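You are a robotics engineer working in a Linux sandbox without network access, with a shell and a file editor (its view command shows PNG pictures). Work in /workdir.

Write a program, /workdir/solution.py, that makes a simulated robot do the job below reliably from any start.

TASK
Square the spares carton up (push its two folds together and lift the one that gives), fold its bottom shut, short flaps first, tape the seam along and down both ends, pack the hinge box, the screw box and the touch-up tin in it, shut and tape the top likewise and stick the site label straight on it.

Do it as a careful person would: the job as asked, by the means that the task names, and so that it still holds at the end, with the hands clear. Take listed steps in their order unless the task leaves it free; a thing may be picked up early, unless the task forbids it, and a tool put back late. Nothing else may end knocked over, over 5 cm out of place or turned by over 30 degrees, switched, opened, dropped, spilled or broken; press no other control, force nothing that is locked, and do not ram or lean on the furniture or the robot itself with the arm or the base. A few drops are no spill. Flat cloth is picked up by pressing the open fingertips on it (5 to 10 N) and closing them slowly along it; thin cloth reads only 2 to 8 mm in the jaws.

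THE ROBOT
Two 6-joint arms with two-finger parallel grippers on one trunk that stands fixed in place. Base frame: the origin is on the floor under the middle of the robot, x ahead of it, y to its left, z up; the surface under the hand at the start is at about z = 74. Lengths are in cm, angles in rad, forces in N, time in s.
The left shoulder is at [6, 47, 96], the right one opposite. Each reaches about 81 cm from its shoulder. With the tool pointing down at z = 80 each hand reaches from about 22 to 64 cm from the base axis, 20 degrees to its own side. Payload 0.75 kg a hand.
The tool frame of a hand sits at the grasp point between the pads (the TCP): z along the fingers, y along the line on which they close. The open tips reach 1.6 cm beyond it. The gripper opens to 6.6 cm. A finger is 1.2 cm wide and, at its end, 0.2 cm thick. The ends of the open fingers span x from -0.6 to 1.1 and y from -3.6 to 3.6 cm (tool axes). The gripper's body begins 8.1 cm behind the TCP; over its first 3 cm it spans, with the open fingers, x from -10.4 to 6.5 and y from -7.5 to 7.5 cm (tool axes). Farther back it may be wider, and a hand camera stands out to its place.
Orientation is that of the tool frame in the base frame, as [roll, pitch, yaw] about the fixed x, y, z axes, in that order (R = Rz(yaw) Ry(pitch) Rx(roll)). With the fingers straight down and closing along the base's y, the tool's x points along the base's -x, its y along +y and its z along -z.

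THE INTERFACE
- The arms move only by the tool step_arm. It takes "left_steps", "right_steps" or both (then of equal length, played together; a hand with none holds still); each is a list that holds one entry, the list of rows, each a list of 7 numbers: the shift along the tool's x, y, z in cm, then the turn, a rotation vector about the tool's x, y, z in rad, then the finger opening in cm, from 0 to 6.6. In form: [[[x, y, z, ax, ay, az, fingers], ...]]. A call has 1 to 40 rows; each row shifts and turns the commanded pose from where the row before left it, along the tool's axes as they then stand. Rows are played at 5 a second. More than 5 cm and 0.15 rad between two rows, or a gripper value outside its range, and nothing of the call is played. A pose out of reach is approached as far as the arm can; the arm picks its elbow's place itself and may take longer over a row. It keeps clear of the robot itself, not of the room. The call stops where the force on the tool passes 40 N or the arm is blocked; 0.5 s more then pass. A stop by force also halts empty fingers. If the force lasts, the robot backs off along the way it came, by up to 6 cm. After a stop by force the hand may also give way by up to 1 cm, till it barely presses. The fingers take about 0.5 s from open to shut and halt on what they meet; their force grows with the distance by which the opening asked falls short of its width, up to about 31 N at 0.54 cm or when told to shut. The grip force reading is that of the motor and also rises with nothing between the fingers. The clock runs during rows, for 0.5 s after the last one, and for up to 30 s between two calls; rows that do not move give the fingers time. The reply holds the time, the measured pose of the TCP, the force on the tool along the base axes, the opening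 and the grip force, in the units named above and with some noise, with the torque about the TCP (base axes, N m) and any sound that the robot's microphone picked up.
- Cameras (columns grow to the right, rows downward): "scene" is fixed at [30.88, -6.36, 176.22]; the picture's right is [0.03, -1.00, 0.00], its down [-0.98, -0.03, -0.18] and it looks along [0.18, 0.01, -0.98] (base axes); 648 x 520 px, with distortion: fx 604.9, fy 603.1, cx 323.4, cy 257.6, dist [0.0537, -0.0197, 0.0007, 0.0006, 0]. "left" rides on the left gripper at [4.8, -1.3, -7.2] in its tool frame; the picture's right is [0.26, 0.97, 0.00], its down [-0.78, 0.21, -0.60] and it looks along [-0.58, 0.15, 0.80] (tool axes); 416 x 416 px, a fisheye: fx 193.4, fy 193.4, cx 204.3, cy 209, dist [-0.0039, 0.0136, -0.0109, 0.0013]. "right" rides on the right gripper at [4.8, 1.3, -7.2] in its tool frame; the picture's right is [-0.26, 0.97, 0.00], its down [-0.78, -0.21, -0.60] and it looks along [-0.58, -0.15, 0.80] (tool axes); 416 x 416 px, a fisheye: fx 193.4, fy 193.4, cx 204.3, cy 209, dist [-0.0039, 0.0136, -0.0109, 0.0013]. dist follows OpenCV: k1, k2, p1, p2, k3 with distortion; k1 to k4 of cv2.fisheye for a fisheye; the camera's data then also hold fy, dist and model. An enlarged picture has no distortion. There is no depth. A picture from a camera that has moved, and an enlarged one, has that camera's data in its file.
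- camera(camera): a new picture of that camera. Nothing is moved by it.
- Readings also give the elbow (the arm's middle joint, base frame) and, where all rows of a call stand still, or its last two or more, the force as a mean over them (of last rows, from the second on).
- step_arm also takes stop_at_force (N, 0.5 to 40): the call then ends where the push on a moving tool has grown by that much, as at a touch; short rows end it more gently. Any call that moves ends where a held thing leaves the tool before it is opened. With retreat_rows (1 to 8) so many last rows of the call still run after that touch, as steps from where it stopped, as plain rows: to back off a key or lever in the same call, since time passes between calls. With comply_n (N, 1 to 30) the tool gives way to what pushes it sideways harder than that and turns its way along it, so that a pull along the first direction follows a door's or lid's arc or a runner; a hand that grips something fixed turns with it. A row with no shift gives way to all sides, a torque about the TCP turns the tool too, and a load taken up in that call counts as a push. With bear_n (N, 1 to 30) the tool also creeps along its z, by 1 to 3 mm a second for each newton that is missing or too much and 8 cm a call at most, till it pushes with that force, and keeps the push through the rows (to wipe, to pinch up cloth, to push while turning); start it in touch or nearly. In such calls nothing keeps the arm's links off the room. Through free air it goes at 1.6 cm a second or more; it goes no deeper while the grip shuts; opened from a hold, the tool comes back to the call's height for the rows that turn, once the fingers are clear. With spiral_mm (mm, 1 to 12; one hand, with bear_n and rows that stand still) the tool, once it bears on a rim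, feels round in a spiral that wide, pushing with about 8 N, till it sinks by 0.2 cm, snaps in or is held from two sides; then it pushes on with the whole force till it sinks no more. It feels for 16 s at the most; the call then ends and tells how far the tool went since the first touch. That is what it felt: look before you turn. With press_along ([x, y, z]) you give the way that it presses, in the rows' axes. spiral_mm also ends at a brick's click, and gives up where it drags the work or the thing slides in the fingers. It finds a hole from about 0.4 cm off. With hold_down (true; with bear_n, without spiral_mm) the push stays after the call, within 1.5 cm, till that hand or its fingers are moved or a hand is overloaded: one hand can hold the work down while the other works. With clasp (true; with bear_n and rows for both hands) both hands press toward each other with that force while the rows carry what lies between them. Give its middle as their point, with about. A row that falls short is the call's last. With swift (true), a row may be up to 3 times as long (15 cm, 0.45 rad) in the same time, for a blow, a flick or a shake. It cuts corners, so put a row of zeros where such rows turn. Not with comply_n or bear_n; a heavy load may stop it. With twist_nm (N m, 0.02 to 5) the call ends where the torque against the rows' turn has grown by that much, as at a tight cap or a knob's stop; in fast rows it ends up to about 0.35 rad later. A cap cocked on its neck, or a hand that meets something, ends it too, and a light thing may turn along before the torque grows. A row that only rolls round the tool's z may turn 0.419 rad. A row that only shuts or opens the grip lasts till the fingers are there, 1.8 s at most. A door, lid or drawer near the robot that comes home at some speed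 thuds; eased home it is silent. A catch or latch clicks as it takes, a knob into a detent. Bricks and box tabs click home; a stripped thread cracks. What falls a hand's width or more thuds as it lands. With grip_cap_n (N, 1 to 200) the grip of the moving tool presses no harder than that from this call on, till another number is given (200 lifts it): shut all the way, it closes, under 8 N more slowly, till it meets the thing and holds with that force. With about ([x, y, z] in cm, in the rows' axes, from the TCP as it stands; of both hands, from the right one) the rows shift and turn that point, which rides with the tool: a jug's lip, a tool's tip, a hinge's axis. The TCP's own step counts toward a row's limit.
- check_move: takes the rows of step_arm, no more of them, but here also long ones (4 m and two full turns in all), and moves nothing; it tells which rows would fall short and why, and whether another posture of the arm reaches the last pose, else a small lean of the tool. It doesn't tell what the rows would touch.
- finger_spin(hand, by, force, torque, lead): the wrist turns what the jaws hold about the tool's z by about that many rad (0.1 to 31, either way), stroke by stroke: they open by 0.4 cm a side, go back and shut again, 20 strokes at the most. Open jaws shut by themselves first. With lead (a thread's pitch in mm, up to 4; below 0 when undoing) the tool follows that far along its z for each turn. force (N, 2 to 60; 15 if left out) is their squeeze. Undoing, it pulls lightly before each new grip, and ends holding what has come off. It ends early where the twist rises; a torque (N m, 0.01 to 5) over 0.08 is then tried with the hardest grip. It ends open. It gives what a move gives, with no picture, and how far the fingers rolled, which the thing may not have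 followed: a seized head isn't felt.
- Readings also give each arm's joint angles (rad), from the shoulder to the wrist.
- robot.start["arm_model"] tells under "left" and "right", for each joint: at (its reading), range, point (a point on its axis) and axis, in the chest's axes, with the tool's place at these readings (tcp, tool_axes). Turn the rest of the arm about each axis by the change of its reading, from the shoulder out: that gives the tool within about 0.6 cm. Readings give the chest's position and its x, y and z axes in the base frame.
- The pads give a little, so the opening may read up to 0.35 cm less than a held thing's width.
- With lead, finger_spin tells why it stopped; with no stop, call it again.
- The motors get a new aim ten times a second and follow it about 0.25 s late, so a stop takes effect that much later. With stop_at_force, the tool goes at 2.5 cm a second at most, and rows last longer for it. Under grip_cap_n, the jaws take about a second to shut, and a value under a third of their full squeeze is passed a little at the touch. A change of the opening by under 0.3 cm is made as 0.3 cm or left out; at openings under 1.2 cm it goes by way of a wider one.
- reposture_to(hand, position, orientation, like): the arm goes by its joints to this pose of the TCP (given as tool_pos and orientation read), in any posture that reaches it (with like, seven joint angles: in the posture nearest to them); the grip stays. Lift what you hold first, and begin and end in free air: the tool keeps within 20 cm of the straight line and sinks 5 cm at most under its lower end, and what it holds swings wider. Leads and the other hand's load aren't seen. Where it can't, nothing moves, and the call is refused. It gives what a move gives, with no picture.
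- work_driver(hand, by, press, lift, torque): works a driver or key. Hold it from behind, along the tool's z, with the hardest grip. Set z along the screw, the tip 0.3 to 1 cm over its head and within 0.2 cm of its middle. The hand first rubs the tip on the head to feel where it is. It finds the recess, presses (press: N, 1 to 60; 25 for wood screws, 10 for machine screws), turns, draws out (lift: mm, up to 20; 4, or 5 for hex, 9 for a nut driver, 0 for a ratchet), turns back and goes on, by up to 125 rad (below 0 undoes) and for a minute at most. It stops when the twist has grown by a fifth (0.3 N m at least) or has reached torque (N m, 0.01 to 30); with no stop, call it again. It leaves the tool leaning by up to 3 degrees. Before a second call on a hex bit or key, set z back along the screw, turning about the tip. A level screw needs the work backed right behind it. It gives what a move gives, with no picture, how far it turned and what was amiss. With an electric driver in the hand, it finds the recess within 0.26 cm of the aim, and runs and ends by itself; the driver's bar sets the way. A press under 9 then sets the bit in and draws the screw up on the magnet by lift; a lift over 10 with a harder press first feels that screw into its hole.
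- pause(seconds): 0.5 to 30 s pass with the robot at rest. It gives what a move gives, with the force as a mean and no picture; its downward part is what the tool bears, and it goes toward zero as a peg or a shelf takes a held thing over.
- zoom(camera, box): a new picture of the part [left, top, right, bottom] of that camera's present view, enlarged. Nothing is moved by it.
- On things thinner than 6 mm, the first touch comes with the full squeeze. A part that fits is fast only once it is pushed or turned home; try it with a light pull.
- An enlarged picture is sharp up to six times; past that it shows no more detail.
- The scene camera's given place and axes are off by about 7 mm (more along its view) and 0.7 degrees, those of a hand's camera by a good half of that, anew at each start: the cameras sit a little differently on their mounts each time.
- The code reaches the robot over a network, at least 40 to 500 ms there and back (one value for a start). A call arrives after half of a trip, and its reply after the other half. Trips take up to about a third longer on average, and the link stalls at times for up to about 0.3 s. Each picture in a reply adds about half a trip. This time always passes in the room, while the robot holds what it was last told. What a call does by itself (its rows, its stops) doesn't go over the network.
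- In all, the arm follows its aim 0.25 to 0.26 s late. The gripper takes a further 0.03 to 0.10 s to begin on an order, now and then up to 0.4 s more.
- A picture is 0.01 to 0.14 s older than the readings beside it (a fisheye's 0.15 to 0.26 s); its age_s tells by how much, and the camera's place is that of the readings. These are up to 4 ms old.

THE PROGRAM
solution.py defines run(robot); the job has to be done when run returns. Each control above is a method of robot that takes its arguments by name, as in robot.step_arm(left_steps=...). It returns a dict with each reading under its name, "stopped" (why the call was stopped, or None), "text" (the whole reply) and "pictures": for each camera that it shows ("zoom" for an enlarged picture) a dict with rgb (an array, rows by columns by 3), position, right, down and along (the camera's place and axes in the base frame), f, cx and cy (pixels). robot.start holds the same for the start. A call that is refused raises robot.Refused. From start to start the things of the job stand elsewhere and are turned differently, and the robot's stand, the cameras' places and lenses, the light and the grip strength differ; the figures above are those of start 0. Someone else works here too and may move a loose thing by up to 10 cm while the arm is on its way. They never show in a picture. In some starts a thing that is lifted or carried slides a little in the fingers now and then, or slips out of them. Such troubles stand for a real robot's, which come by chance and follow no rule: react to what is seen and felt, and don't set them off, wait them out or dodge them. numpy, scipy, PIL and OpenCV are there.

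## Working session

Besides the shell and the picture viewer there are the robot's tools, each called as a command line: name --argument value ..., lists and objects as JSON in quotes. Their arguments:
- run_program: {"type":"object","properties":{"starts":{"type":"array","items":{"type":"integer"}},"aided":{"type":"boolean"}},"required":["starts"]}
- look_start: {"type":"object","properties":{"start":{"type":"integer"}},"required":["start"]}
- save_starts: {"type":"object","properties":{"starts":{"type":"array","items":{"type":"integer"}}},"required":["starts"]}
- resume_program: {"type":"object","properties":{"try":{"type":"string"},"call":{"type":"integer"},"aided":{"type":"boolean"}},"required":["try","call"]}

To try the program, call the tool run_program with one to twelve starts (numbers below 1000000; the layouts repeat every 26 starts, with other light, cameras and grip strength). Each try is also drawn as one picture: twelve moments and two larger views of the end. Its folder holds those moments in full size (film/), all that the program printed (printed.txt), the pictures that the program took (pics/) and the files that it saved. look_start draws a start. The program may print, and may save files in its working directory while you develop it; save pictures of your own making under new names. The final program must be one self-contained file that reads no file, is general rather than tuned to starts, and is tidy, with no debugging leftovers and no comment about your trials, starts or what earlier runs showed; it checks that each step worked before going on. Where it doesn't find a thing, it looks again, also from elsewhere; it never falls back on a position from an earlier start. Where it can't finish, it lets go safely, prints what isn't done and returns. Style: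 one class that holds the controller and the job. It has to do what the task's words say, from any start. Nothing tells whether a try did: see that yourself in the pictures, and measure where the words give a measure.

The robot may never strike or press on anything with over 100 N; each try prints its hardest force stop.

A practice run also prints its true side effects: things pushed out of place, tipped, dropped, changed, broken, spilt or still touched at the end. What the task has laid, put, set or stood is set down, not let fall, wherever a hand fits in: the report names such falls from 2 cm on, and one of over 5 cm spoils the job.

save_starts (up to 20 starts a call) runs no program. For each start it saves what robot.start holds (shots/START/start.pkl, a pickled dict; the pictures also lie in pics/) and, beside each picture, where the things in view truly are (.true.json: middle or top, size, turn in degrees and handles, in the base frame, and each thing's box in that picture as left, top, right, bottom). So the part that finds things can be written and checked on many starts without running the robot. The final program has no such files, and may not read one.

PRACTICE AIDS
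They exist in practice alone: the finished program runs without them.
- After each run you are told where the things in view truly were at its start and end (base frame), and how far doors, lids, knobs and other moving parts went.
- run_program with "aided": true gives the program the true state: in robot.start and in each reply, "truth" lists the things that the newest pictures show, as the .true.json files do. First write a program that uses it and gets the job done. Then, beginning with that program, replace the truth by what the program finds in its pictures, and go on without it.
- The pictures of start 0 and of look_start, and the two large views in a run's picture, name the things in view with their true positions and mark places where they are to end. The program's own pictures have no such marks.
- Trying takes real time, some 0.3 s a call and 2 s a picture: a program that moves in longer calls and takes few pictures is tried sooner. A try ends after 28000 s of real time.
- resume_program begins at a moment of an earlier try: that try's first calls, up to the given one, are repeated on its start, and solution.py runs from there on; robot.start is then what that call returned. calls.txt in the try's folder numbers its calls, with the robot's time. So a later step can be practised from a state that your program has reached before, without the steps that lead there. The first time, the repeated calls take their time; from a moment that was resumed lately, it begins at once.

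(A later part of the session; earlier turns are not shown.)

```bash
cd /workdir/src; cat 45_planning.py 55_finding.py
```

```text
    # ------------------------------------------------------------ planning

    def trace(self, script):
        """Follows a script on paper: the postures for its free steps, what each pose has to spare (cm) and the balls that it sweeps."""
        postures, spares, swept = {}, [], []
        for hand in HANDS:
            runs, jaw, load = [], self.jaw[hand], self.load[hand]
            for number, step in enumerate(script):
                jaw, poses = step.get('jaws', {}).get(hand, jaw), step.get(hand, [])
                for T in [poses] if isinstance(poses, np.ndarray) else poses:
                    load = step.get('load', load)
                    if step.get('free') or not runs:
                        runs.append((number, []))
                    runs[-1][1].append((inv(footing(hand, self.errors[hand])) @ T, jaw, load))
            for number, run in runs:
                qs, spare = self.chain(hand, [T for T, _, _ in run], 0)
                if min(spare) < 1:
                    qs, spare = max((qs, spare), self.chain(hand, [T for T, _, _ in run], 1), key=lambda option: np.minimum(option[1], 1).sum())
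                postures[number] = qs[0]
                for room, q, (_, jaw, load) in zip(spare, qs, run):
                    swept.append(self.balls(hand, q, jaw, load))
                    spares.append(min(room, strength(hand, q, load['weight']), gap(swept[-1], STAND['plate']) + 1.6))
        for points in (step['passes'] for step in script if 'passes' in step):
            swept.append(np.column_stack([points, np.zeros(len(points))]))
        return postures, spares, swept

    def chain(self, hand, poses, flipped):
        qs, spare = [ik(hand, poses[0], flipped)[0]], []
        for T in poses:
            q, reach = ik_near(hand, T, qs[-1])
            qs.append(q)
            bend = (q[4] - np.array([0, self.errors[hand][4]])) * (-1 if flipped else 1)
            spare.append(min(reach + 0.3, 25 * self.room(hand, q), np.interp(bend.min(), (-2, 0.07, 0.14, 0.27, 2), (-40, 0.6, 1.3, 2, 40))))
        return qs[1:], spare

    def margins(self, script, names):
        """All that a script has to spare: in reach, which weighs most, from these obstacles and on the table's top."""
        _, spares, swept = self.trace(script)
        starts, balls = np.cumsum([0] + [len(b) for b in swept[:-1]]), np.vstack(swept)
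        clear = np.min([gaps(balls, obstacle) for name, obstacle in (self.obstacles | self.planned).items() if name in names], axis=0)
        support = [step['rests'][:, 0].min() - self.edges[0] + 3.5 for step in script if 'rests' in step]
        return np.r_[np.minimum(spares, 4 * np.array(spares) - 4.4), np.minimum.reduceat(clear, starts), support]

    def arrange(self, script, usual):
        """The values (x, y, yaw, ...) near the usual ones that leave the script most room."""
        def values(x):
            return np.array(usual) + (x - 10) * np.array([2, 2, 4, 2, 2, 2])[:len(x)]

        def shortfalls(x):
            return np.r_[np.maximum(0, 2 - self.margins(script(values(x)), FIXED)) ** 1.5, 0.1 * (x - 10)]
        results = []
        for first in ((0, 0), (-2, -2), (0, -3), (-1, 2), (0, 4)):
            results.append(least_squares(shortfalls, 10 + np.pad(first, (0, len(usual) - 2)), diff_step=0.003, x_scale=0.1,
                                         xtol=0.003, ftol=0.02, max_nfev=12))
            if results[-1].fun.max() < 2.5:
                break
        return values(min(results, key=lambda result: result.cost).x)

    def choose(self, script, options, names):
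        """The first of the options that leaves the script room enough, else the one that leaves most; and that room."""
        best = (None, -math.inf)
        for option in options:
            best = max(best, (option, self.margins(script(*option), names).min()), key=lambda pair: pair[1])
            if best[1] > 0.8:
                break
        return best

    def best(self, script, options, names=('plate', 'label', 'leaflet')):
        return script(*self.choose(script, options, names)[0])

    def play(self, script, first=0, last=None):
        """Carries out a script, or this part of it."""
        postures, spares, _ = self.trace(script)
        if min(spares, default=1) < 0.6:
            raise RuntimeError('the work is out of reach')
        shifts, self.heard = dict.fromkeys(HANDS, 0 * Z), []
        for number, step in list(enumerate(script))[first:last]:
            hand = 'left' if 'left' in step else 'right'
            self.load[hand] = step.get('load', self.load[hand])
            if step.get('free'):
                jaw = step.get('jaws', self.jaw)[hand]
                if jaw != self.jaw[hand] or np.abs(postures[number] - self.q[hand]) @ SWEEP > 5:
                    self.travel(hand, postures[number], jaw)
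            else:
                self.move(**{key: [shifted(T, shifts[key]) for T in np.reshape(value, (-1, 4, 4))] if key in HANDS else value
                             for key, value in step.items() if key not in REMARKS})
            self.settle(*step.get('settle', ()))
            for hand in step.get('feel', ()):
                shifts[hand] = (self.tool(hand) - self.aim(hand))[2, 3] * Z
                if shifts[hand][2] > 0.4:
                    raise RuntimeError(f'the {hand} hand did not come down to the table')
            if any(not 0.05 < self.width(hand) < 0.9 for hand in step.get('holding', ())):
                raise RuntimeError('a flap is not in the jaws')
            if step.get('sound') == 'rip':
                shifts['right'] = self.coax(script[number - 1], step, shifts['right'])
            elif step.get('sound') and step['sound'] not in self.heard:
                raise RuntimeError('the tape did not ' + step['sound'])

    def lag(self, force):
        """How far the gun's roller is off its place along the carton, as this push prises the jaws open."""
        R = self.tool('right')[:3, :3]
        way = np.cross(R[:, 0], R @ self.load['right']['point']) * max(0, self.width('right') - 2.2) / 2.05
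        return -np.sign(way @ force) * (way - (way @ unit(force)) * unit(force))

    def coax(self, before, step, shift):
        """Till the tape is heard to take, rolls over the last stretch again, harder and farther to each side; gives the shift to go on with."""
        T, force = step['right'], step['push']['right']
        start, across = before['right'] if 'sound' in before else T, (T @ inv(self.grip_on_gun))[:3, 2]
        first = aside = shift @ across
        for gain, more in ((1.2, 0), (1.25, 0), (1.25, 1.1), (1.25, -1.1), (1.5, 0), (1.4, 2.2), (1.4, -2.2)):
            if 'rip' in self.heard:
                break
            gain, aside = gain if self.width('right') < 2.3 else 1, first + more
            old, shift = shift, aside * across - self.lag(force)
            way = [shifted(T, old), shifted(start, aside * across - 0.5 * unit(force)), shifted(start, shift), shifted(blend(start, T, 1.2), shift)]
            self.move(right=way, push={'right': np.outer((0, 0, gain, gain), force)}, speed=5)
        if 'rip' not in self.heard:
            raise RuntimeError('the tape does not take')
        self.heard = []
        return aside * across - self.lag(force)

    # ------------------------------------------------------------ finding the things

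    def note(self, name, spot):
        self.spots[name] = np.array(spot, float)
        self.obstacles['carton' if name in CARTON else name] = bulk(name, spot)
        if name in CARTON:
            self.state = name

    def seek(self, name, views, reach=12, search=False):
        """Looks for a thing where it was last seen, then within reach (cm) of there; gives how well it fits, and where."""
        def fitted(guess):
            spots, shares = self.fit(views, {name: guess}, (2, 1.2, 0.7, 0.4, 0.3))
            return shares[name], spots[name]
        result = (0, None) if search else fitted(self.spots[name])
        if result[0] > 0.8:
            return result
        guess = self.match(views, name, self.spots[name], reach, TURNS.get(name, range(-24, 25, 6)))[1]
        return max(result, fitted(guess), key=lambda pair: pair[0])

    def find(self, name, views, reach=12, search=False):
        share, spot = self.seek(name, views, reach, search)
        if share > 0.4:
            self.note(name, spot)
        return share > 0.4

    def identify(self):
        """Finds the carton, and with that in which of its possible states it is."""
        views = self.looks(self.state)
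        share, spot, state = max(((*self.seek(state, views), state) for state in self.possible or [self.state]), key=lambda fit: fit[0])
        if share > 0.5:
            self.note(state, spot)
        else:
            self.locate(state)
        self.possible = ()
        return state

    def withdraw(self, *hands):
        for hand in hands or HANDS:
            if np.abs(self.q[hand] - self.rest[hand]).max() > 0.1:
                self.travel(hand, self.rest[hand], speed=25)

    def resting(self, hand, camera):
        """A posture to wait in, in which the arm hides little of the bench from a camera at this place."""
        bench = grid(np.arange(26, 60, 2), np.arange(-34, 20, 2), TABLE + 8)
        postures = [REST + [turn, lean, -lean, 0, 0, 0] for lean in (0, -0.3) for turn in (0, -0.4, -0.8, 0.3)]
        return min(postures, key=lambda q: hidden(camera, bench, self.balls(hand, q) + [0, 0, 0, 1.5]).mean() + 0.03 * norm(q - REST))

    def above(self, hand, place):
        """The pose from which a hand's camera looks down on a place, past its fingers."""
        way = (place - shoulder(hand)) * [1, 1, 0]
        wrist = shoulder(hand) + np.clip(norm(way) - 4, 24, 45) * unit(way) + 33 * Z
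        return back(pose(wrist, axes(place - wrist, -way)), -HAND)

    def locate(self, name, guess=None, reach=12):
        """Finds a thing from where the hands are or, failing that, with a hand's camera over it."""
        if guess is not None:
            self.note(name, guess)
        if not self.find(name, self.looks(name), reach):
            hand = 'left' if self.spots[name][1] > -5 and not self.push['left'].any() or self.load['right']['weight'] else 'right'
            self.withdraw(hand)
            scene = self.look('scene')
            self.travel(hand, self.above(hand, placed(self.spots[name])[:3, 3]))
            if not self.find(name, [scene, self.look(hand)], 2 * reach):
                raise RuntimeError(f'the {name} {"carton " * (name in CARTON)}is not to be seen')
        return self.spots[name]

    def confirm(self, colour, points, complaint):
        """Makes sure that the latest views show this colour at most of those points that they can see."""
        maps, weights = self.overhead(self.latest, np.array([points]), [colour])
        if weights.max() > 1 and np.average(maps[colour], weights=weights.sum(axis=0)) < 0.35:
            raise RuntimeError(complaint)

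    def approach(self, name, script, camera=None):
        """Plays a script's first, free steps, following the thing if it has been moved meanwhile; gives the script as it then stands.

        If a hand's camera is named, that alone is used, and the script is aimed by it.
        """
        for _ in range(4):
            before, steps = self.spots[name], script()
            hands = [hand for step in steps[:2] for hand in HANDS if step.get('free') and hand in step]
            self.play(steps, 0, len(hands))
            if self.find(name, [self.look(camera)] if camera else self.looks(name)) and change(self.spots[name], before) < 1.5:
                self.note(name, self.spots[name] if camera else before)
                return script()
            self.withdraw(*hands)
            if change(self.locate(name, before), before) < 1:
                return script()
        raise RuntimeError('the work does not keep still')

    def sights(self, hand, target):
        """Postures, as unlike as can be, from which a hand's camera sees the target."""
        found, random = [], np.random.default_rng(0)
        heading, other = math.degrees(math.atan2(*(target - shoulder(hand))[1::-1])), self.balls(OTHER[hand], self.q[OTHER[hand]])
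        for _ in range(600):
            wrist = shoulder(hand) + Rz(heading + random.uniform(-35, 35)) @ [random.uniform(28, 56), 0, random.uniform(4, 30)]
            R = axes(target - wrist, -Rz(heading)[:, 0]) @ Rz(random.uniform(-100, 100)) @ Ry(random.uniform(-5, 30)) @ Rx(random.uniform(-25, 25))
            q, spare = ik(hand, pose(wrist + HAND * R[:, 2], R))
            if spare > 2 and self.room(hand, q) > 0.3 and q[4] > 0.4:
                balls = self.balls(hand, q)
                if min(gap(balls, obstacle) for obstacle in self.obstacles.values()) > 3 and gap_between(balls, other) > 5:
                    found.append(q)
        chosen = [self.q[hand]]
        for _ in range(9):
            chosen.append(max(found, key=lambda q: norm((q - np.array(chosen)) * [2, 2, 2, 1, 1.5, 0.7]).min()))
        for i in range(1, 9):
            chosen[i:] = sorted(chosen[i:], key=lambda q: np.abs(q - chosen[i - 1]).max())
        return chosen[1:]

    def survey(self):
        """Looks at the bench from many sides, to find all things and how far the joints and cameras are off."""
        self.obstacles['unknown'] = block(pose([60, 0, 78]), [200, 200, 12]) + block(pose([80, -15, 90]), [40, 80, 26])
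        self.spots = {name: np.array(middle, float) for name, (middle, _) in SEARCH.items()}
        camera = np.array(self.robot.start['pictures']['scene']['position'])
        self.obstacles['camera'] = block(pose(camera), [8, 8, 8])
        self.rest = {hand: self.resting(hand, camera) for hand in HANDS}
        self.withdraw()
        views = [self.look('scene')]
        if not self.find('flat', views, SEARCH['flat'][1], True):
            self.locate('flat')
        first = self.spots['flat']
        for hand in HANDS:
            for q in self.sights(hand, app(placed(first), [0, -8.5, 1])):
                self.travel(hand, q, speed=25)
                views.append(self.look(hand))
            for x, y in ((42, 22), (50, 32)) if hand == 'left' else ((48, -52),):
                self.travel(hand, pose([x, y, 100], DOWN @ Ry(10)), speed=25)
                views.append(self.look(hand))
            self.withdraw(hand)
        if norm((self.locate('flat') - first) * [1, 1, 0.3]) > 0.5:
            raise RuntimeError('the carton was moved during the survey')
        spots, shares = self.fit(views, {'flat': first}, (5, 4, 3, 2, 1.2, 0.7, 0.4), calibrate=True)
        if shares['flat'] < 0.3:
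            raise RuntimeError('the views do not agree')
        self.note('flat', spots['flat'])
        for name in ('label', 'gun', *GOODS):
            if not self.find(name, views, SEARCH[name][1], True):
                self.locate(name, reach=SEARCH[name][1])
        things = {name: self.spots[name] for name in ('flat', 'label', 'gun', *GOODS)}
        for name, spot in self.fit(views, things, (0.7, 0.4, 0.3), calibrate=True)[0].items():
            self.note(name, spot)
        self.note('leaflet', self.match(views, 'leaflet', self.spots['leaflet'], SEARCH['leaflet'][1], TURNS['leaflet'])[1])
        front = self.table_edge(views, grid(np.arange(39, 19, -0.25), np.arange(-60, 30, 0.5), TABLE), 0.07)[0]
        left = self.table_edge(views, grid(np.arange(front + 2, 72, 0.5), np.arange(24, 50, 0.25), TABLE).swapaxes(0, 1), 0.2)[1]
        self.edges = (front, left)
        del self.obstacles['unknown']
```

```bash
cd /workdir/src; cat 40_motion.py; cat x_job.py x_tape.py st.sh; cd ..; cat c.sh sum.sh tl.sh
```

```text
class Packer:
    """Drives the two soft arms in true space, looks at the work and does the job."""

    def __init__(self, robot):
        self.robot, self.now = robot, robot.start
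        self.errors = {'left': np.zeros(18), 'right': np.zeros(18), 'scene': np.zeros(6), 'known': np.zeros(6)}
        self.q = {h: self.joints(h) for h in HANDS}
        self.sent = {h: pose(self.reading(h)[:3, 3], DOWN) for h in HANDS}
        self.jaw = {h: 6.6 for h in HANDS}
        self.trail = {h: np.zeros(6) for h in HANDS}
        self.push = {h: np.zeros(3) for h in HANDS}
        self.load = {h: NO_LOAD for h in HANDS}
        self.obstacles, self.planned = dict(STAND), {}
        self.grey, self.spots, self.stations = {}, {}, {}
        self.edges, self.zone, self.grip_on_gun = None, np.zeros((0, 4)), None
        self.state, self.possible, self.in_hand, self.latest, self.heard = 'flat', (), None, [], []
        self.rest = dict.fromkeys(HANDS, REST)

    # ------------------------------------------------------------ readings

    def call(self, name, **arguments):
        try:
            reply = getattr(self.robot, name)(**arguments)
        except self.robot.Refused as refusal:
            raise RuntimeError(f'{name} was refused: {refusal}')
        if 'left_tool_pos' in reply:
            self.now = reply
        self.heard += re.findall(r'\w+', ' '.join(re.findall('heard: (.*)', reply['text'])))
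        return reply

    def reading(self, hand):
        return pose(self.now[hand + '_tool_pos'], Rotation.from_euler('xyz', self.now[hand + '_orientation']).as_matrix())

    def motors(self, hand):
        rough = np.delete(self.now[hand + '_joint angles'], 2)
        return ik_near(hand, self.reading(hand), rough)[0] if abs(rough[4]) > 0.1 and rough[2] > 0.3 else rough

    def joints(self, hand):
        return self.motors(hand) + self.errors[hand][:6]

    def place(self, hand, q):
        return footing(hand, self.errors[hand]) @ fk(hand, q)

    def tool(self, hand):
        return self.place(hand, self.joints(hand))

    def aim(self, hand):
        return self.place(hand, self.q[hand])

    def width(self, hand):
        return self.now[hand + '_gripper_width']

    # ------------------------------------------------------------ moving

    def room(self, hand, q):
        """How far the nearest joint is from its stop."""
        motors = q - self.errors[hand][:6]
        return min((motors - LIMITS[:, 0]).min(), (LIMITS[:, 1] - motors).min())

    def posture(self, hand, T, flipped=False, near=None):
        T = inv(footing(hand, self.errors[hand])) @ T
        q, spare = ik(hand, T, flipped) if near is None else ik_near(hand, T, near)
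        if spare < 0.3 or self.room(hand, q) < 0.03:
            raise RuntimeError(f'the {hand} hand cannot reach {T[:3, 3].round()}')
        return q

    def rows(self, keys, pushes, speed):
        """For each hand, rows of joint angles and push that run through its key poses (straight) or key postures."""
        paths = {h: [np.r_[self.q[h], self.push[h]]] for h in keys}
        for i in range(max(map(len, keys.values()))):
            count, excess = 1, 2
            while excess > 1.001:
                parts, excess = {}, 0
                for h in keys:
                    goal, q, push = keys[h][min(i, len(keys[h]) - 1)], paths[h][-1][:6], paths[h][-1][6:]
                    qs = [q]
                    for t in np.arange(1, count + 1) / count:
                        qs.append(q + (goal - q) * t if goal.ndim == 1 else self.posture(h, blend(self.place(h, q), goal, t), near=qs[-1]))
                    final = fk(h, qs[-1])[:3, :3].T @ pushes[h][min(i, len(pushes[h]) - 1)] if h in pushes else push
                    parts[h] = np.hstack([qs, np.linspace(push, final, count + 1)])[1:]
                    excess = max(excess, norm(final - push) / count / 2.5)
                    for a, b in zip(qs, qs[1:]):
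                        step, turn = apart(fk(h, a), fk(h, b))
                        excess = max(excess, step / min(speed / 5, 3.8), turn / min(speed / 60, 0.115), np.abs(b - a).max() / 0.2)
                if count > 300:
                    raise RuntimeError('a path runs through a singular posture')
                count = max(count + 1, math.ceil(count * excess))
            for h in keys:
                paths[h] += list(parts[h])
        return paths

    def order(self, hand, row, change):
        """The pose to ask for so that the soft arm comes to rest at the row's joint angles with the row's push."""
        q, load = row[:6], self.load[hand]
        self.trail[hand] = np.clip(self.trail[hand] + change[:6] / 0.003, -1, 1)
        down = TRAIL_DOWN + np.eye(6)[1] * 0.028 * max(0.0, math.sin(q[1] + CRANK + 0.1))
        friction = self.trail[hand] * np.where(self.trail[hand] > 0, TRAIL_UP, down)
        bend = give(hand, q, row[6:], load['point']) + give(hand, q, load['weight'] * fk(hand, q)[2, :3], load['middle'])
        return fk(hand, q - self.errors[hand][:6] + bend + friction)

    def move(self, left=None, right=None, speed=18.0, jaws=None, push=None, wait=0, **options):
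        """Moves through poses or postures; push gives the force that each hand is to exert at each of them."""
        keys = {h: [k] if isinstance(k, np.ndarray) else list(k) for h, k in zip(HANDS, (left, right)) if k is not None}
        pushes = {h: np.atleast_2d(force) for h, force in (push or {}).items()}
        for h in [*(jaws or {}), *pushes]:
            keys.setdefault(h, [self.q[h]])
        paths = {h: path + path[-1:] * wait for h, path in self.rows(keys, pushes, speed).items()}
        self.jaw.update(jaws or {})
        total = min(map(len, paths.values())) - 1
        for first in range(0, total, 40):
            last = min(total, first + 40)
            orders, steps = {h: [self.sent[h]] for h in paths}, {h + '_steps': [[]] for h in paths}
            for (h, path), i in itertools.product(paths.items(), range(first, last)):
                A, B = orders[h][-1], self.order(h, path[i + 1], path[i + 1] - path[i])
                step, turn = apart(A, B)
                orders[h].append(blend(A, B, 1 / max(1, step / 4.95, turn / 0.149)))
                D = inv(A) @ orders[h][-1]
                steps[h + '_steps'][0].append(np.r_[D[:3, 3], rotvec(D[:3, :3]), self.jaw[h]].tolist())
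            reply = self.call('step_arm', **steps, **options)
            if reply['stopped'] or 'out of reach' in reply['text']:
                self.catch_up(reply['text'], orders)
                raise RuntimeError('a move ended early: ' + (reply['stopped'] or 'out of reach'))
            for h, path in paths.items():
                self.sent[h], self.q[h], self.push[h] = orders[h][-1], path[last][:6], path[last][6:]

    def catch_up(self, text, orders):
        """Finds out where the commands stand after a call that ended early."""
        for h in HANDS:
            here = self.reading(h)
            if 'now the measured one' in text:
                self.sent[h] = here
            elif h in orders:
                way = [blend(A, B, t) for A, B in zip(orders[h], orders[h][1:]) for t in np.linspace(0, 1, 11)]
                self.sent[h] = min(way, key=lambda T: np.dot(apart(T, here), (1, 3)))
            else:
                continue
            self.q[h], self.push[h] = self.joints(h), np.zeros(3)

    def grip(self, hands, width, **options):
        self.move(jaws={h: width for h in hands}, wait=3, **options)

    def relax(self, *hands):
        self.move(push={h: np.zeros(3) for h in hands})

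    def settle(self, *hands):
        """In free air: takes what the hands are off their aim out of the moves that follow."""
        for h in hands:
            self.sent[h] = self.reading(h) @ inv(fk(h, self.q[h] - self.errors[h][:6])) @ self.sent[h]

    def reposture(self, hand, q):
        """Goes by the joints, as a wrist has to in order to flip over."""
        motors = q - self.errors[hand][:6]
        T = fk(hand, motors)
        reply = self.call('reposture_to', hand=hand, position=T[:3, 3].tolist(), like=np.insert(motors, 2, 0).tolist(),
                          orientation=Rotation.from_matrix(T[:3, :3]).as_euler('xyz').tolist())
        if reply['stopped']:
            self.catch_up(reply['text'], {hand: [self.reading(hand)] * 2})
            raise RuntimeError('a move ended early: ' + reply['stopped'])
        self.sent[hand], self.q[hand] = T, q

    # ------------------------------------------------------------ finding a free way

    def balls(self, hand, q, jaw=None, load=None):
        T, elbow, wrist = links(hand, q)
        own = np.vstack([hand_balls(hand, self.jaw[hand] if jaw is None else jaw), (load or self.load[hand])['balls']])
        forearm = np.column_stack([np.linspace(wrist, elbow, 8), np.full(8, 3.6)])
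        return carried(footing(hand, self.errors[hand]), np.vstack([carried(T, own), forearm]))

    def route(self, hand, goal, jaw, margin=2.5):
        """Postures up to the goal that keep clear of everything known, less so only near a tight start or end."""
        start, other = self.q[hand], self.balls(OTHER[hand], self.q[OTHER[hand]])
        low, high = LIMITS.T + self.errors[hand][:6] + [[0.1], [-0.1]]
        (low if goal[4] > 0 else high)[4] = math.copysign(0.25, goal[4])

        def body(q):
            return self.balls(hand, q, jaw)

        def distances(balls):
            return np.array([gap_between(balls, other)] + [gap(balls, o) for o in self.obstacles.values()])

        def dip(q):
            return abs(fk(hand, q)[2, 2])

        load, ends = self.load[hand], [(body(q), distances(body(q)) - 0.25) for q in (start, goal)]
        steepest, weakest = max(load['dip'], dip(start) + 0.04, dip(goal) + 0.04), min(0, strength(hand, start, load['weight']))

        def free(q):
            balls = body(q)
            need = np.min([slack + 0.2 * norm((balls - end)[:, :3]).max() for end, slack in ends], axis=0)
            return np.all(distances(balls) >= np.minimum(need, margin)) and strength(hand, q, load['weight']) > weakest and dip(q) <= steepest

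        def clear(a, b):
            count = math.ceil((norm((body(a) - body(b))[:, :3]).max() + 5 * np.abs(a - b).max()) / 1.5) + 1
            return all(free(a + (b - a) * i / count) for i in sorted(range(1, count + 1), key=lambda i: i * 0.618 % 1))

        def tree(q):
            T = fk(hand, q)
            ways = [[q]]
            for step in (-4 * T[:3, 2], -8 * T[:3, 2], 6 * Z, 12 * Z, 22 * Z, 8 * Z - 5 * T[:3, 2],
                         8 * unit(shoulder(hand) - T[:3, 3]) - 8 * T[:3, 2]):
                out, spare = ik_near(hand, shifted(T, step), q)
                if spare > 1 and np.all(out > low) and np.all(out < high) and clear(q, out):
                    ways.append([q, out])
            return ways

        def shortcut(way):
            if len(way) == 1:
                return []
            i = next(i for i in range(len(way) - 1, 0, -1) if i == 1 or clear(way[0], way[i]))
            return [way[i]] + shortcut(way[i:])

        if clear(start, goal):
            return [goal]
        trees, random = (tree(start), tree(goal)), np.random.default_rng(0)
        for a, b in sorted(itertools.product(*trees), key=lambda pair: np.abs(pair[0][-1] - pair[1][-1]) @ SWEEP):
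            if clear(a[-1], b[-1]):
                return shortcut(a + b[::-1])
        for i in range(1500):
            aim = np.clip(start + random.random() * (goal - start) + random.normal(0, 0.25 + i / 1500, 6), low, high)
            way = min(trees[i % 2], key=lambda w: np.abs(w[-1] - aim) @ SWEEP)
            new = way[-1] + (aim - way[-1]) * min(1, 25 / (np.abs(way[-1] - aim) @ SWEEP))
            if clear(way[-1], new):
                trees[i % 2].append(way + [new])
                for rest in sorted(trees[1 - i % 2], key=lambda w: np.abs(w[-1] - new) @ SWEEP)[:2]:
                    if clear(new, rest[-1]):
                        return shortcut((way + [new] + rest[::-1])[::-1 if i % 2 else 1])
        raise RuntimeError(f'no free way for the {hand} hand')

    def travel(self, hand, goal, jaw=None, **options):
        """Goes through free air to a pose or posture, round all that is known."""
        goal = goal if goal.ndim == 1 else self.posture(hand, goal)
        jaw = self.jaw[hand] if jaw is None else jaw
        if goal[4] * self.q[hand][4] < 0:
            roll, bend = (goal + self.q[hand])[[3, 5]] / 2, 0.3 * np.sign(goal[4])
            self.travel(hand, np.array([0.35, -0.6, 2.1, roll[0], -bend, roll[1]]), jaw)
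            self.reposture(hand, np.array([0.35, -0.6, 2.1, roll[0], bend, roll[1]]))
        self.move(**{hand: self.route(hand, goal, max(jaw, self.jaw[hand]))}, jaws={hand: jaw}, wait=1, **options)
        self.settle(hand)


REPLAN, PEEK = False, True


def run(robot):
    import traceback
    b = Dev(robot, STATE)
    if STATE and FIRST > 1 and REPLAN: b.plan(); log(b.stations)
    if STATE and STATE.endswith('t.pkl') and STATE[-6].isdigit(): b.fold_longs = lambda: b.__dict__.pop('fold_longs')
    try:
        b.work()
    except KeyboardInterrupt:
        pass
    except Exception as e:
        log('FAILED', repr(e), [(t.name, t.lineno) for t in traceback.extract_tb(e.__traceback__)][1:])


STATE, FIRST, LAST = None, 0, 99


def run(robot):
    import traceback
    b = Dev(robot, '/workdir/runs/093_start70/6t.pkl')
    try:
        styles = sorted(itertools.product(range(124, 103, -4), range(15, 31, 3), (0, 4, 8)), key=lambda style: np.dot(style, (-1, 1, 2)))
        b.take_gun()
        for last in (1, 2):
            b.check_grip()
            f = functools.partial(taping, b.state, b.spots[b.state], b.grip_on_gun)
            style = b.choose(f, styles, ('plate', 'label', 'leaflet'))[0]; log(style)
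            b.play(f(*style), 0, last)
        far, _, swing = style; rim = placed(b.spots[b.state], RIM[b.state])
        def roller(along, up, slope=far):
            return rim @ tip_at([along, 0, up], Rz(-swing) @ axes(Y, -X * cos(slope) - Z * sin(slope)), ROLLER) @ b.grip_on_gun
        def go(marks, F, down=0):
            b.move(right=[roller(*m) for m in marks], push={'right': [rim[:3, :3] @ [f, 0, -down * f] for f in F]}, speed=5); log('     F', F, down); b.true_roller()
        b.true_roller()
        for F in (0, 2, 4, 6):
            b.heard = []; go([(-13.6, -4.8)], [F])
            if 'rip' in b.heard: break
        go([(-13.6, -2.8)], [F])
        go([(-13.6, -2.0)], [F])
        go([(-13.6, -2.8)], [F])
        go([(-13.6, -2.8), (-14.2, -2.5), (-13.6, -2.5), (-13.6, -2.5)], [0, 0, 0, 7])
        go([(-13.6, -2.5), (-14.2, -1.5), (-13.9, -0.5), (-13.6, -0.5)], [0, 0, 0, 7])
        go([(-13.6, -0.5)], [7], 0.5)
        go([(-13.6, -0.5)], [10], 0.5)
        go([(-13.6, -0.5), (-14.2, -0.5)], [0, 0])
    except Exception as e:
        log('FAILED', repr(e), [(t.name, t.lineno) for t in traceback.extract_tb(e.__traceback__)][1:])
#!/bin/bash
# st.sh RUN_DIR|- STATE_NAME FIRST LAST : build the dev program resuming from a saved state
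cd /workdir/src; s=None; [ "$1" != - ] && s="'/workdir/runs/$1/$2.pkl'" && grep "^== $2 " ../runs/$1/log.txt
sed -i "s|^STATE, FIRST, LAST = .*|STATE, FIRST, LAST = $s, $3, $4|" x_job.py; python3 mk.py x_job.py
#!/bin/bash
# c.sh RUN_START FROM,TO [width]: compact log
sed -n $2p /workdir/runs/${1/_/_start}/log.txt | sed -e 's/  */ /g' -e 's/\[ /[/g' -e 's/\.\([] ]\)/\1/g' -e 's/ \]/]/g' -e 's/:[0-9]* / /' | cut -c1-${3:-170}; echo
#!/bin/bash
# sum.sh RUN [pattern] : troubles per start
for d in /workdir/runs/$1_start*; do echo "=== $(basename $d) $(grep -c . $d/log.txt) lines, $(grep '^####' $d/log.txt | tail -1)"
awk '/^####/{st=$2" "$3} /TROUBLE|FAILED/{print NR": ["st"] "$0}' $d/log.txt | sed -e "s/(the readings are from after the stop); the commanded pose is now the measured one//" -e "s/a move ended early: //" -e "s/the force on the tool passed its limit at//" -e "s/[()']//g" -e "s/TROUBLE//" | cut -c1-${W:-190} | head -${N:-8}; done
#!/bin/bash
# tl.sh RUN_DIR FROM,TO : compact tape log
sed -n $2p /workdir/runs/$1/log.txt | sed -e 's/  */ /g' -e 's/\[ /[/g' -e 's/ *NOTE [0-9]* .*heard:/   heard/' -e 's/ e\[[^]]*\]//' -e 's/:[0-9]* R p\[[^]]*\]//' -e 's/\.\([] ]\)/\1/g' -e 's/ roller//' | awk '/^ *heard/{h=$0; next} {print $0 h; h=""}' | grep -v "^ T" | cut -c1-150
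```

```bash
cd /workdir; ./c.sh 093_38 60,110 200; grep -n "^####" runs/093_start45/log.txt
```

```text
[71] put L p[58.8 28.9 75.7] e[-0.1 0 -0.5] F[-8 4 2] w5.89
[72] put L p[59 28.8 84.3] e[0.2 -0.1 0.3] F[1 -1 -3] w5.89
 find screw box share [0.62 0.62] [58.9 28.8 0.1] true [59 29.4 0]
 T bbf=0 bw=178 | spares [54.9, -19.5, 74.2] y-91.0 t0 | inside [50.4, -19.5, 82.8] y-91.0 tNone
== 3 call 73 t 202
#### 3 square_up t=202 cpu=18 mem=218
 find flat share [1] [54.5 -20 -1.5] true [54.9 -19.5 -1]
[76] bring_flat R p[53.9 -29.7 81.7] e[-0 -0.4 -0.2] F[-6 -2 2] w0.0
 find flat share [0.91] [54.5 -19.9 -1.5] true [54.9 -19.5 -1]
[79] bring_flat R p[54.1 -29.3 76.9] e[0.1 -0 0.1] F[2 0 17] w0.0
[80] bring_flat R p[44 -24.8 77] e[0.3 -0.7 0.2] F[7 2 2] w0.0
[81] bring_flat R p[43.9 -24.1 82.2] e[0.2 -0.1 0.4] F[-1 -1 -3] w0.0
[82] bring_flat L p[31 42.1 111] e[-0.2 -0.1 -0.4] F[4 -2 2] w5.89
[83] bring_flat R p[31 -42 111.3] e[-0.2 -0.1 0.2] F[-0 1 -2] w0.0
 find flat share [1] [44.1 -15.5 3.8] true [44.6 -15.2 4]
[86] lever L p[42 -2.1 81.6] e[0.3 -0 -0.1] F[-6 7 1] w4.03
[87] lever R p[44.4 -46.7 81.3] e[-0.3 0.1 -0.4] F[-1 0 3] w4.0
 find flat share [1] [44.1 -15.5 3.8] true [44.6 -15.2 4]
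[91] lever L p[41.7 -1.8 76.5] e[-0 0.2 -0.2] F[-0 0 2] w4.03 R p[44.9 -46.9 76.8] e[0.2 -0.1 0.1] F[-0 -1 2] w4.0
[92] lever L p[41.7 -1.8 75.7] e[-0 0.2 -0] F[-9 11 19] w3.96 R p[44.5 -46.8 75.5] e[-0.2 -0.1 -0.2] F[-4 -0 12] w3.93
[93] lever L p[41.7 -1.8 75.7] e[-0 0.2 -0] F[-6 9 22] w3.95 R p[44.8 -46.6 77] e[0.1 -0 0.3] F[3 -2 -4] w4.0
[94] lever R p[44.8 -46.2 76.1] e[0.1 0.2 0.1] F[2 -0 2] w4.0
[95] lever R p[44.9 -45.7 76.1] e[0.3 -0.5 0.3] F[6 -3 -4] w4.0
[96] lever L p[41.7 -1.8 75.7] e[-0 0.3 -0] F[-9 18 25] w3.93 R p[44.7 -45.5 76.2] e[0.1 -0.3 0.3] F[6 -19 -3] w4.0
[97] lever R p[44.6 -45.3 78.1] e[-0 -0.1 0.5] F[6 -17 -4] w4.0
[98] lever L p[41.7 -1.8 75.7] e[-0 0.3 -0] F[-7 12 22] w3.93 R p[44.2 -42.6 85.2] e[-0.2 -0.3 0.2] F[2 -4 -3] w4.0
[99] transform L p[41.9 -1.8 75.7] e[0.2 0.5 -0.2] F[-5 8 1] w4.03 R p[44.5 -41.5 87.2] e[0.2 -0.9 0.3] F[1 -3 -4] w4.0
[100] transform L p[42.9 -5.2 75.5] e[0.9 0.8 -0.1] F[1 2 2] w4.03 R p[44.6 -43.1 89] e[0.2 -0.7 0.2] F[0 -3 -4] w4.0
[101] transform L p[42.9 -5.2 75.5] e[0.9 0.7 -0.1] F[-4 6 11] w4.03 R p[44.2 -33.6 92.5] e[0.3 -0.4 0.6] F[-0 -2 2] w3.99
[102] transform L p[43 -5.2 75.5] e[0.9 0.7 -0.1] F[-0 4 4] w4.05
[103] transform L p[40.9 10.9 94.9] e[0 0.3 0.2] F[3 -2 -2] w4.03
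[104] transform R p[43 -20.5 86.2] e[0 -0.2 -0.3] F[-5 -2 2] w4.0
[105] transform R p[43.7 -30.4 81.8] e[0.1 -0.1 0.2] F[6 -0 -4] w4.0
[106] transform R p[44.3 -40 97.7] e[0.1 -0.1 -0] F[0 1 -4] w4.0
[107] transform L p[30.9 42.7 111.1] e[-0.3 0.4 -0.3] F[4 -1 2] w4.03
[108] transform R p[31.2 -42 111.1] e[-0 -0.1 -0.1] F[3 0 2] w4.0
 identify flat [('flat', np.float64(0.52)), ('flat', np.float64(0.52)), ('lying', np.float64(0.26)), ('lying', np.float64(0.26))] [45.6 -13.8 2.7] true [44.6 -15.2 4]
TROUBLE the carton is still flat [('square_up', 1787), ('transform', 1797)]
 T bbf=0 rbf=-0 btf=0 bw=161 | inside [41.1, -13.8, 82.8] y-88.0 tNone
[112] let_go L p[30.9 42.4 111.2] e[-0.3 0.2 -0.2] F[-2 1 -3] w4.03 R p[31.1 -41.9 111.2] e[-0.1 -0 -0] F[4 1 3] w4.0
[113] let_go L p[30.9 42.4 111.2] e[-0.3 0.2 -0.2] F[-0 -0 -2] w5.03 R p[31.1 -41.9 111.2] e[-0.1 -0 -0] F[4 1 3] w5.0
[114] let_go L p[30.7 42.4 117.3] e[0.1 0.1 -0.1] F[-2 -0 -4] w5.03
[115] let_go L p[31.3 42.3 111.3] e[0.1 0.1 -0.1] F[3 -1 2] w5.03
[116] let_go R p[30.6 -42 117.1] e[0 0 -0.1] F[-2 -0 -4] w5.0
[117] let_go R p[31.3 -41.9 111.2] e[0.1 0 -0] F[3 0 3] w5.0
 find flat share [0.45 0.45] [45.6 -13.8 2.6] true [44.6 -15.2 4]
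 identify flat [('flat', np.float64(0.45)), ('flat', np.float64(0.45))] [45.6 -13.8 2.6] true [44.6 -15.2 4]
 find flat share [0.46 0.46] [45.6 -13.8 2.6] true [44.6 -15.2 4]
[124] bring_flat L p[43.5 -0 81.7] e[0.1 -0.5 -0] F[-5 6 1] w5.03
[125] bring_flat R p[45.3 -44.4 81.5] e[-0.2 0.2 -0.1] F[1 0 3] w5.0
 find flat share [0.6 0.56] [45.6 -13.8 2.2] true [44.6 -15.2 4]

1:#### 0 survey t=0 cpu=1 mem=96
36:#### 1 plan t=102 cpu=12 mem=217
40:#### 2 make_room t=102 cpu=26 mem=217
76:#### 3 square_up t=189 cpu=27 mem=217
```

```bash
cd /workdir; sed -n 1,222p src/dev_overlay.py | cut -c1-220
```

```text
# ================================================================ development overlay
import os, pickle, sys, time
np.set_printoptions(precision=2, suppress=True, linewidth=220)


def log(*a):
    with open('log.txt', 'a') as f:
        print(*a, file=f)


class Dev(Packer):
    TRACE = ()
    share = []

    def __init__(self, robot, state=None):
        self.calls, self.things, self.stage = 0, {}, ''
        if state:
            self.robot = robot
            self.__dict__.update(pickle.load(open(state, 'rb'))); self.errors['known'] = np.zeros(6); self.heard = []
            self.load = {h: NO_LOAD if not len(l['balls']) else l if l['weight'] else LABEL_LOAD for h, l in self.load.items()}
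            self.__dict__.setdefault('planned', {}); self.__dict__.setdefault('rest', dict.fromkeys(HANDS, REST)); self.obstacles.update(STAND)
            self.latest = []; self.__dict__.setdefault('possible', ()); self.__dict__.setdefault('in_hand', None); self.__dict__.setdefault('state', [n for n in CARTON if n in self.spots][-1])
        else:
            super().__init__(robot)
            self.truths(robot.start)
        self.number = -1

    def save(self, name):
        d = {k: v for k, v in self.__dict__.items() if k not in ('robot', 'script', 'latest')}
        d['now'] = {k: v for k, v in self.now.items() if k != 'pictures'}
        pickle.dump(d, open(name + '.pkl', 'wb'))
        log(f'== {name} call {self.calls} t {self.now["time"]:.0f}')

    def truths(self, r):
        for t in r.get('truth', []):
            self.things[t['name'].replace('spares carton ', '')] = dict(t, call=self.calls)

    def where(self):
        f, out = sys._getframe(2), []
        while f:
            if f.f_code.co_name not in ('call', 'move', 'travel', 'grip', 'relax', 'where', 'run', 'look', 'looks', '<listcomp>', 'wrapped', 'play', 'approach', 'withdraw', '<module>', '<lambda>') and 'solution' in f.f_c
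                out.append(f'{f.f_code.co_name}:{f.f_lineno}')
            f = f.f_back
        return out[0] if out else ''

    def call(self, name, **k):
        self.calls += 1
        r = super().call(name, **k)
        self.truths(r)
        if name in ('camera', 'zoom'):
            for cam, p in r['pictures'].items():
                os.makedirs('dump', exist_ok=True)
                pickle.dump(dict(pic=p, src=k['camera'], now={a: v for a, v in self.now.items() if a != 'pictures'}, things=self.things, errors=self.errors,
                                 grey=self.grey, spots=self.spots, where=self.where(), calls=self.calls), open(f'dump/{self.calls:04d}_{k["camera"]}.pkl', 'wb'))
        else:
            extra = [l for l in r['text'].split('\n') if l and not l.startswith(('left_', 'right_', 'time', 'chest', 'left joints', 'right joints', 'stops so far'))]
            if extra:
                log('  NOTE', self.calls, ' | '.join(extra)[:230])
        return r

    def play(self, script, first=0, last=None):
        w = self.why(script)
        if w and w != self.__dict__.get('script'): log('  tight', self.where(), w)
        self.script = w
        super().play(script, first, last)

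    def report(self, e):
        import traceback
        log('TROUBLE', e, [(t.name, t.lineno) for t in traceback.extract_tb(e.__traceback__) if t.name not in ('attempt', 'move', 'play')])
        self.call('camera', camera='scene'); self.angles()
        self.mishaps = self.__dict__.get('mishaps', []) + [(self.number, str(e)[:30])]
        if self.mishaps.count(self.mishaps[-1]) > 2: log('FAILED repeatedly'); raise KeyboardInterrupt

    def confirm(self, colour, points, complaint):
        maps, weights = self.overhead(self.latest, np.array([points]), [colour])
        log('  confirm', colour, ''.join('-' if w < .3 else str(min(9, int(m * 10))) for m, w in zip(maps[colour][0], weights.sum(axis=0)[0])))
        super().confirm(colour, points, complaint)

    def seam(self, view, rim):
        r = super().seam(view, rim); log('  seam', view['camera'], np.round(r, 2)); return r

    def label_error(self, name, place, views):
        self.share = []
        try: e = super().label_error(name, place, views)
        finally: log('  label shares', np.round([s[name] for s in self.share], 2))
        t, c = self.things.get('site label'), self.things.get('inside')
        log('  label', name, e.round(1), 'true yaw', t and c and round(wrap(t['yaw'] + 90 - c['yaw'], 180), 1))
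        return e

    def attempt(self, step, hands=HANDS, tries=4):
        name = '_'.join([step.func.__name__, step.args[0].split()[0]]) if hasattr(step, 'func') else step.__name__
        if hands != HANDS:
            self.save(f'{self.number}t')
            return super().attempt(step, hands, tries)
        self.number += 1
        if self.number < FIRST: return
        if self.number >= LAST: raise KeyboardInterrupt
        import resource; log(f'#### {self.number} {name} t={self.now["time"]:.0f} cpu={time.process_time():.0f} mem={resource.getrusage(resource.RUSAGE_SELF).ru_maxrss // 1024}')
        try: super().attempt(step, hands, tries)
        except RuntimeError as e:
            self.report(e); log('FAILED', name); raise
        self.angles(); self.save(str(self.number + 1))
        if name == 'plan': log(self.edges, self.stations)
        if name == 'shut' and PEEK: self.peek(self.state)

    def why(b, script, lim=0.6):
        out = {}
        def put(k, v):
            if v < lim: out[k] = min(out.get(k, 9), round(float(v), 1))
        post, _, _ = b.trace(script)
        for h in HANDS:
            q = None; jaw = b.jaw[h]; load = b.load[h]
            for n, st in enumerate(script):
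                jaw = st.get('jaws', {}).get(h, jaw); ps = st.get(h, [])
                for T in [ps] if isinstance(ps, np.ndarray) else ps:
                    load = st.get('load', load); T = inv(footing(h, b.errors[h])) @ T
                    if st.get('free') or q is None:
                        q = post[n] if st.get('free') else b.q[h]; sg = np.sign(q[4])
                    q, r = ik_near(h, T, q); put(f'{h[0]}{n}reach', r + .3); put(f'{h[0]}{n}strength', strength(h, q, load['weight'])); m = q - b.errors[h][:6]; d = np.minimum(m - LIMITS[:, 0], LIMITS[:, 1] - m)
                    put(f'{h[0]}{n}j{d.argmin()+1}', 25 * d.min()); put(f'{h[0]}{n}sing', 4.3 * min(sg * q[4], sg * m[4]))
                    B = b.balls(h, q, jaw, load)
                    for o in FIXED:
                        if o in b.obstacles and not (o == 'gun' and any('load' in s and s['load']['weight'] > 3 for s in script)) and not (o == 'label' and any(s.get('load') is LABEL_LOAD for s in script)): g = gaps(B, b
        for n, st in enumerate(script):
            if 'passes' in st:
                for o in (*FIXED, *GOODS):
                    if o in b.obstacles: put(f'c{n}{o}', gap(np.column_stack([st['passes'], 0 * st['passes'][:, 0]]), b.obstacles[o]) + lim)
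            if 'rests' in st: put(f'rest{n}', st['rests'][:, 0].min() - b.edges[0] + 3.5 + lim)
        return ' '.join(f'{k}={v if k[-1] in "hg" or k[-2] == "j" else round(v - lim, 1)}' for k, v in out.items())

    def move(self, left=None, right=None, **k):
        try:
            super().move(left, right, **k)
        finally:
            out = [f'[{self.calls}] {self.where()}']
            for h, g in zip(HANDS, (left, right)):
                if g is not None or h in (k.get('jaws') or {}) or h in (k.get('push') or {}):
                    M = self.tool(h)
                    out.append(f"{h[0].upper()} p{M[:3, 3].round(1)} e{(M[:3, 3] - self.aim(h)[:3, 3]).round(1)} F{np.round(self.now[h + '_force'])} w{self.width(h)}")
            if self.load['right']['weight'] > 3 and right is not None:
                st = 'upright' if 'upright' in self.spots else 'inverted'; K = inv(placed(self.spots[st], RIM[st]))
                G = K @ self.tool('right') @ inv(self.grip_on_gun)
                out.append(f"roller {app(G, ROLLER).round(1)} aim {app(K @ self.aim('right') @ inv(self.grip_on_gun), ROLLER).round(1)} s{math.degrees(math.atan2(-G[2, 0], -G[0, 0])):.0f}")
            log(*out)
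        if self.where().split(':')[0] in self.TRACE:
            self.snap()

    def true_spot(self, name):
        T = self.things
        if name in RIM and 'inside' in T:
            t = T['inside']; f = 'bottom' if name == 'inverted' else 'top'
            return np.array([*t['top'][:2], self.spots[name][2] + wrap(t['yaw'] - self.spots[name][2], 180), T['left wall']['now']]
                            + [T.get(f'{w} {f} flap', {}).get('now', np.nan) for w in ('left', 'right', 'front', 'back')])
        k, dy = {'flat': ('spares carton', 90), 'lying': ('spares carton', 90), 'hinge box': ('hinge box', 0), 'screw box': ('screw box', 90), 'tin': ('touch-up tin', 0),
                 'gun': ('red tape gun', 0), 'label': ('site label', 90)}.get(name, (None, 0))
        if k in T:
            return np.array([*T[k]['centre'][:2], wrap(T[k]['yaw'] + dy)] + ([T['left wall']['now']] if name == 'lying' else []), float)

    def fit(self, views, spots, reaches, calibrate=False):
        r = super().fit(views, spots, reaches, calibrate)
        if not isinstance(self.share, list): self.share = []
        self.share.append(r[1])
        return r

    def find(self, name, views, *a, **k):
        self.share = []
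        ok = super().find(name, views, *a, **k); t = self.true_spot(name)
        log(f'  find {name} {"" if ok else "FAILED"} share {np.round([s[name] for s in self.share], 2)} {self.spots[name].round(1)} true {None if t is None else t.round(1)}')
        return ok

    def identify(self):
        self.share = []
        state = super().identify(); t = self.true_spot(state)
        log('  identify', state, [(k, round(v, 2)) for s in self.share for k, v in s.items()], self.spots[state].round(1), 'true', None if t is None else t.round(1))
        return state

    def stage_(self, name, *a):
        log(f'#### {name} {a} t={self.now["time"]:.0f} cpu={time.process_time():.0f}')
        getattr(self, name)(*a)
        self.angles(); self.save('_'.join([name, *[x.split()[0] for x in a if isinstance(x, str)]]))

    def snap(self, size=56):
        p = self.robot.start['pictures']['scene'] if 'scene0' not in self.__dict__ else self.scene0
        t = self.things['inside']['top']
        d = np.array([t[0], t[1], 86]) - p['position']; z = d @ p['along']
        u, v, r = p['cx'] + p['f'] * (d @ p['right']) / z, p['cy'] + p['f'] * (d @ p['down']) / z, size / 2 * p['f'] / z
        self.call('zoom', camera='scene', box=[int(b) for b in (max(0, u - r * 1.24), max(0, v - r), min(647, u + r * 1.24), min(519, v + r))])
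        self.angles()

    def angles(self):
        ab = lambda n: ''.join(w[0] for w in n.split())
        new = {n: t for n, t in self.things.items() if t['call'] == self.calls}
        s = ' '.join(f"{ab(n)}={t['now']:.0f}" for n, t in sorted(new.items(), key=lambda x: x[0].split()[::-1]) if 'now' in t)
        for n, t in new.items():
            if n in ('spares carton', 'inside'):
                s += f" | {n[:6]} {t.get('centre', t.get('top'))} y{t.get('yaw')} t{t.get('tilt')}"
        log('       T', s)


    def check_grip(self):
        self.share = []
        super().check_grip(); G = inv(self.grip_on_gun @ inv(gun_grip()))
        log('  slip', np.round([s['slip'] for s in self.share], 2), 'roller', app(G, ROLLER) - ROLLER, 'swing', round(math.degrees(math.atan2(G[0, 2], G[0, 0])), 1))
        if 'red tape gun' in self.things: self.gun_truth()

    def gun_truth(self):
        g = self.things['red tape gun']; G = inv(self.tool('right') @ inv(self.grip_on_gun))
        a, h = app(G, np.add(g['centre'], [.45, .45, 0])), app(G, np.add(g['handles'][0], [.45, .45, 0]))
        log(f"  gun in hand (age {self.calls - g['call']}): centre {(a - [0, 0, 2.9]).round(1)} handle {(h - [-9.3, -1.7, 2.9]).round(1)} pivot {math.degrees(math.atan2((h - a)[2], (a - h)[0])):.1f}")

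    def true_roller(self):
        self.call('camera', camera='scene'); g = self.things['red tape gun']; t = self.true_spot(self.state)
        c, h = np.array(g['centre']), np.array(g['handles'][0]); x = unit(c - h); z = (self.tool('right') @ inv(self.grip_on_gun))[:3, 2]
        R = axes(z - x * (z @ x), x) @ Rz(-math.degrees(math.atan2(1.7, 9.3))); G = inv(placed(t, RIM[self.state])) @ pose(c, R)
        log(f"     TRUE roller {app(G, ROLLER - [0, 0, 2.9]).round(1)} s{math.degrees(math.atan2(-G[2, 0], -G[0, 0])):.0f} carton {t[:4]} age {self.calls - g['call']}")

    def peek(self, state):
        K = placed(self.spots[state], RIM[state])
        for hand, T in (('left', pose(app(K, [23, -3, 6]), Rz(-35) @ DOWN)), ('right', pose(app(K, [-23, 3, 5]), Ry(-35) @ Rz(150) @ DOWN))):
            try: self.travel(hand, T, 6.6); self.look(hand); self.withdraw(hand)
            except RuntimeError as e: log('peek', e)
```

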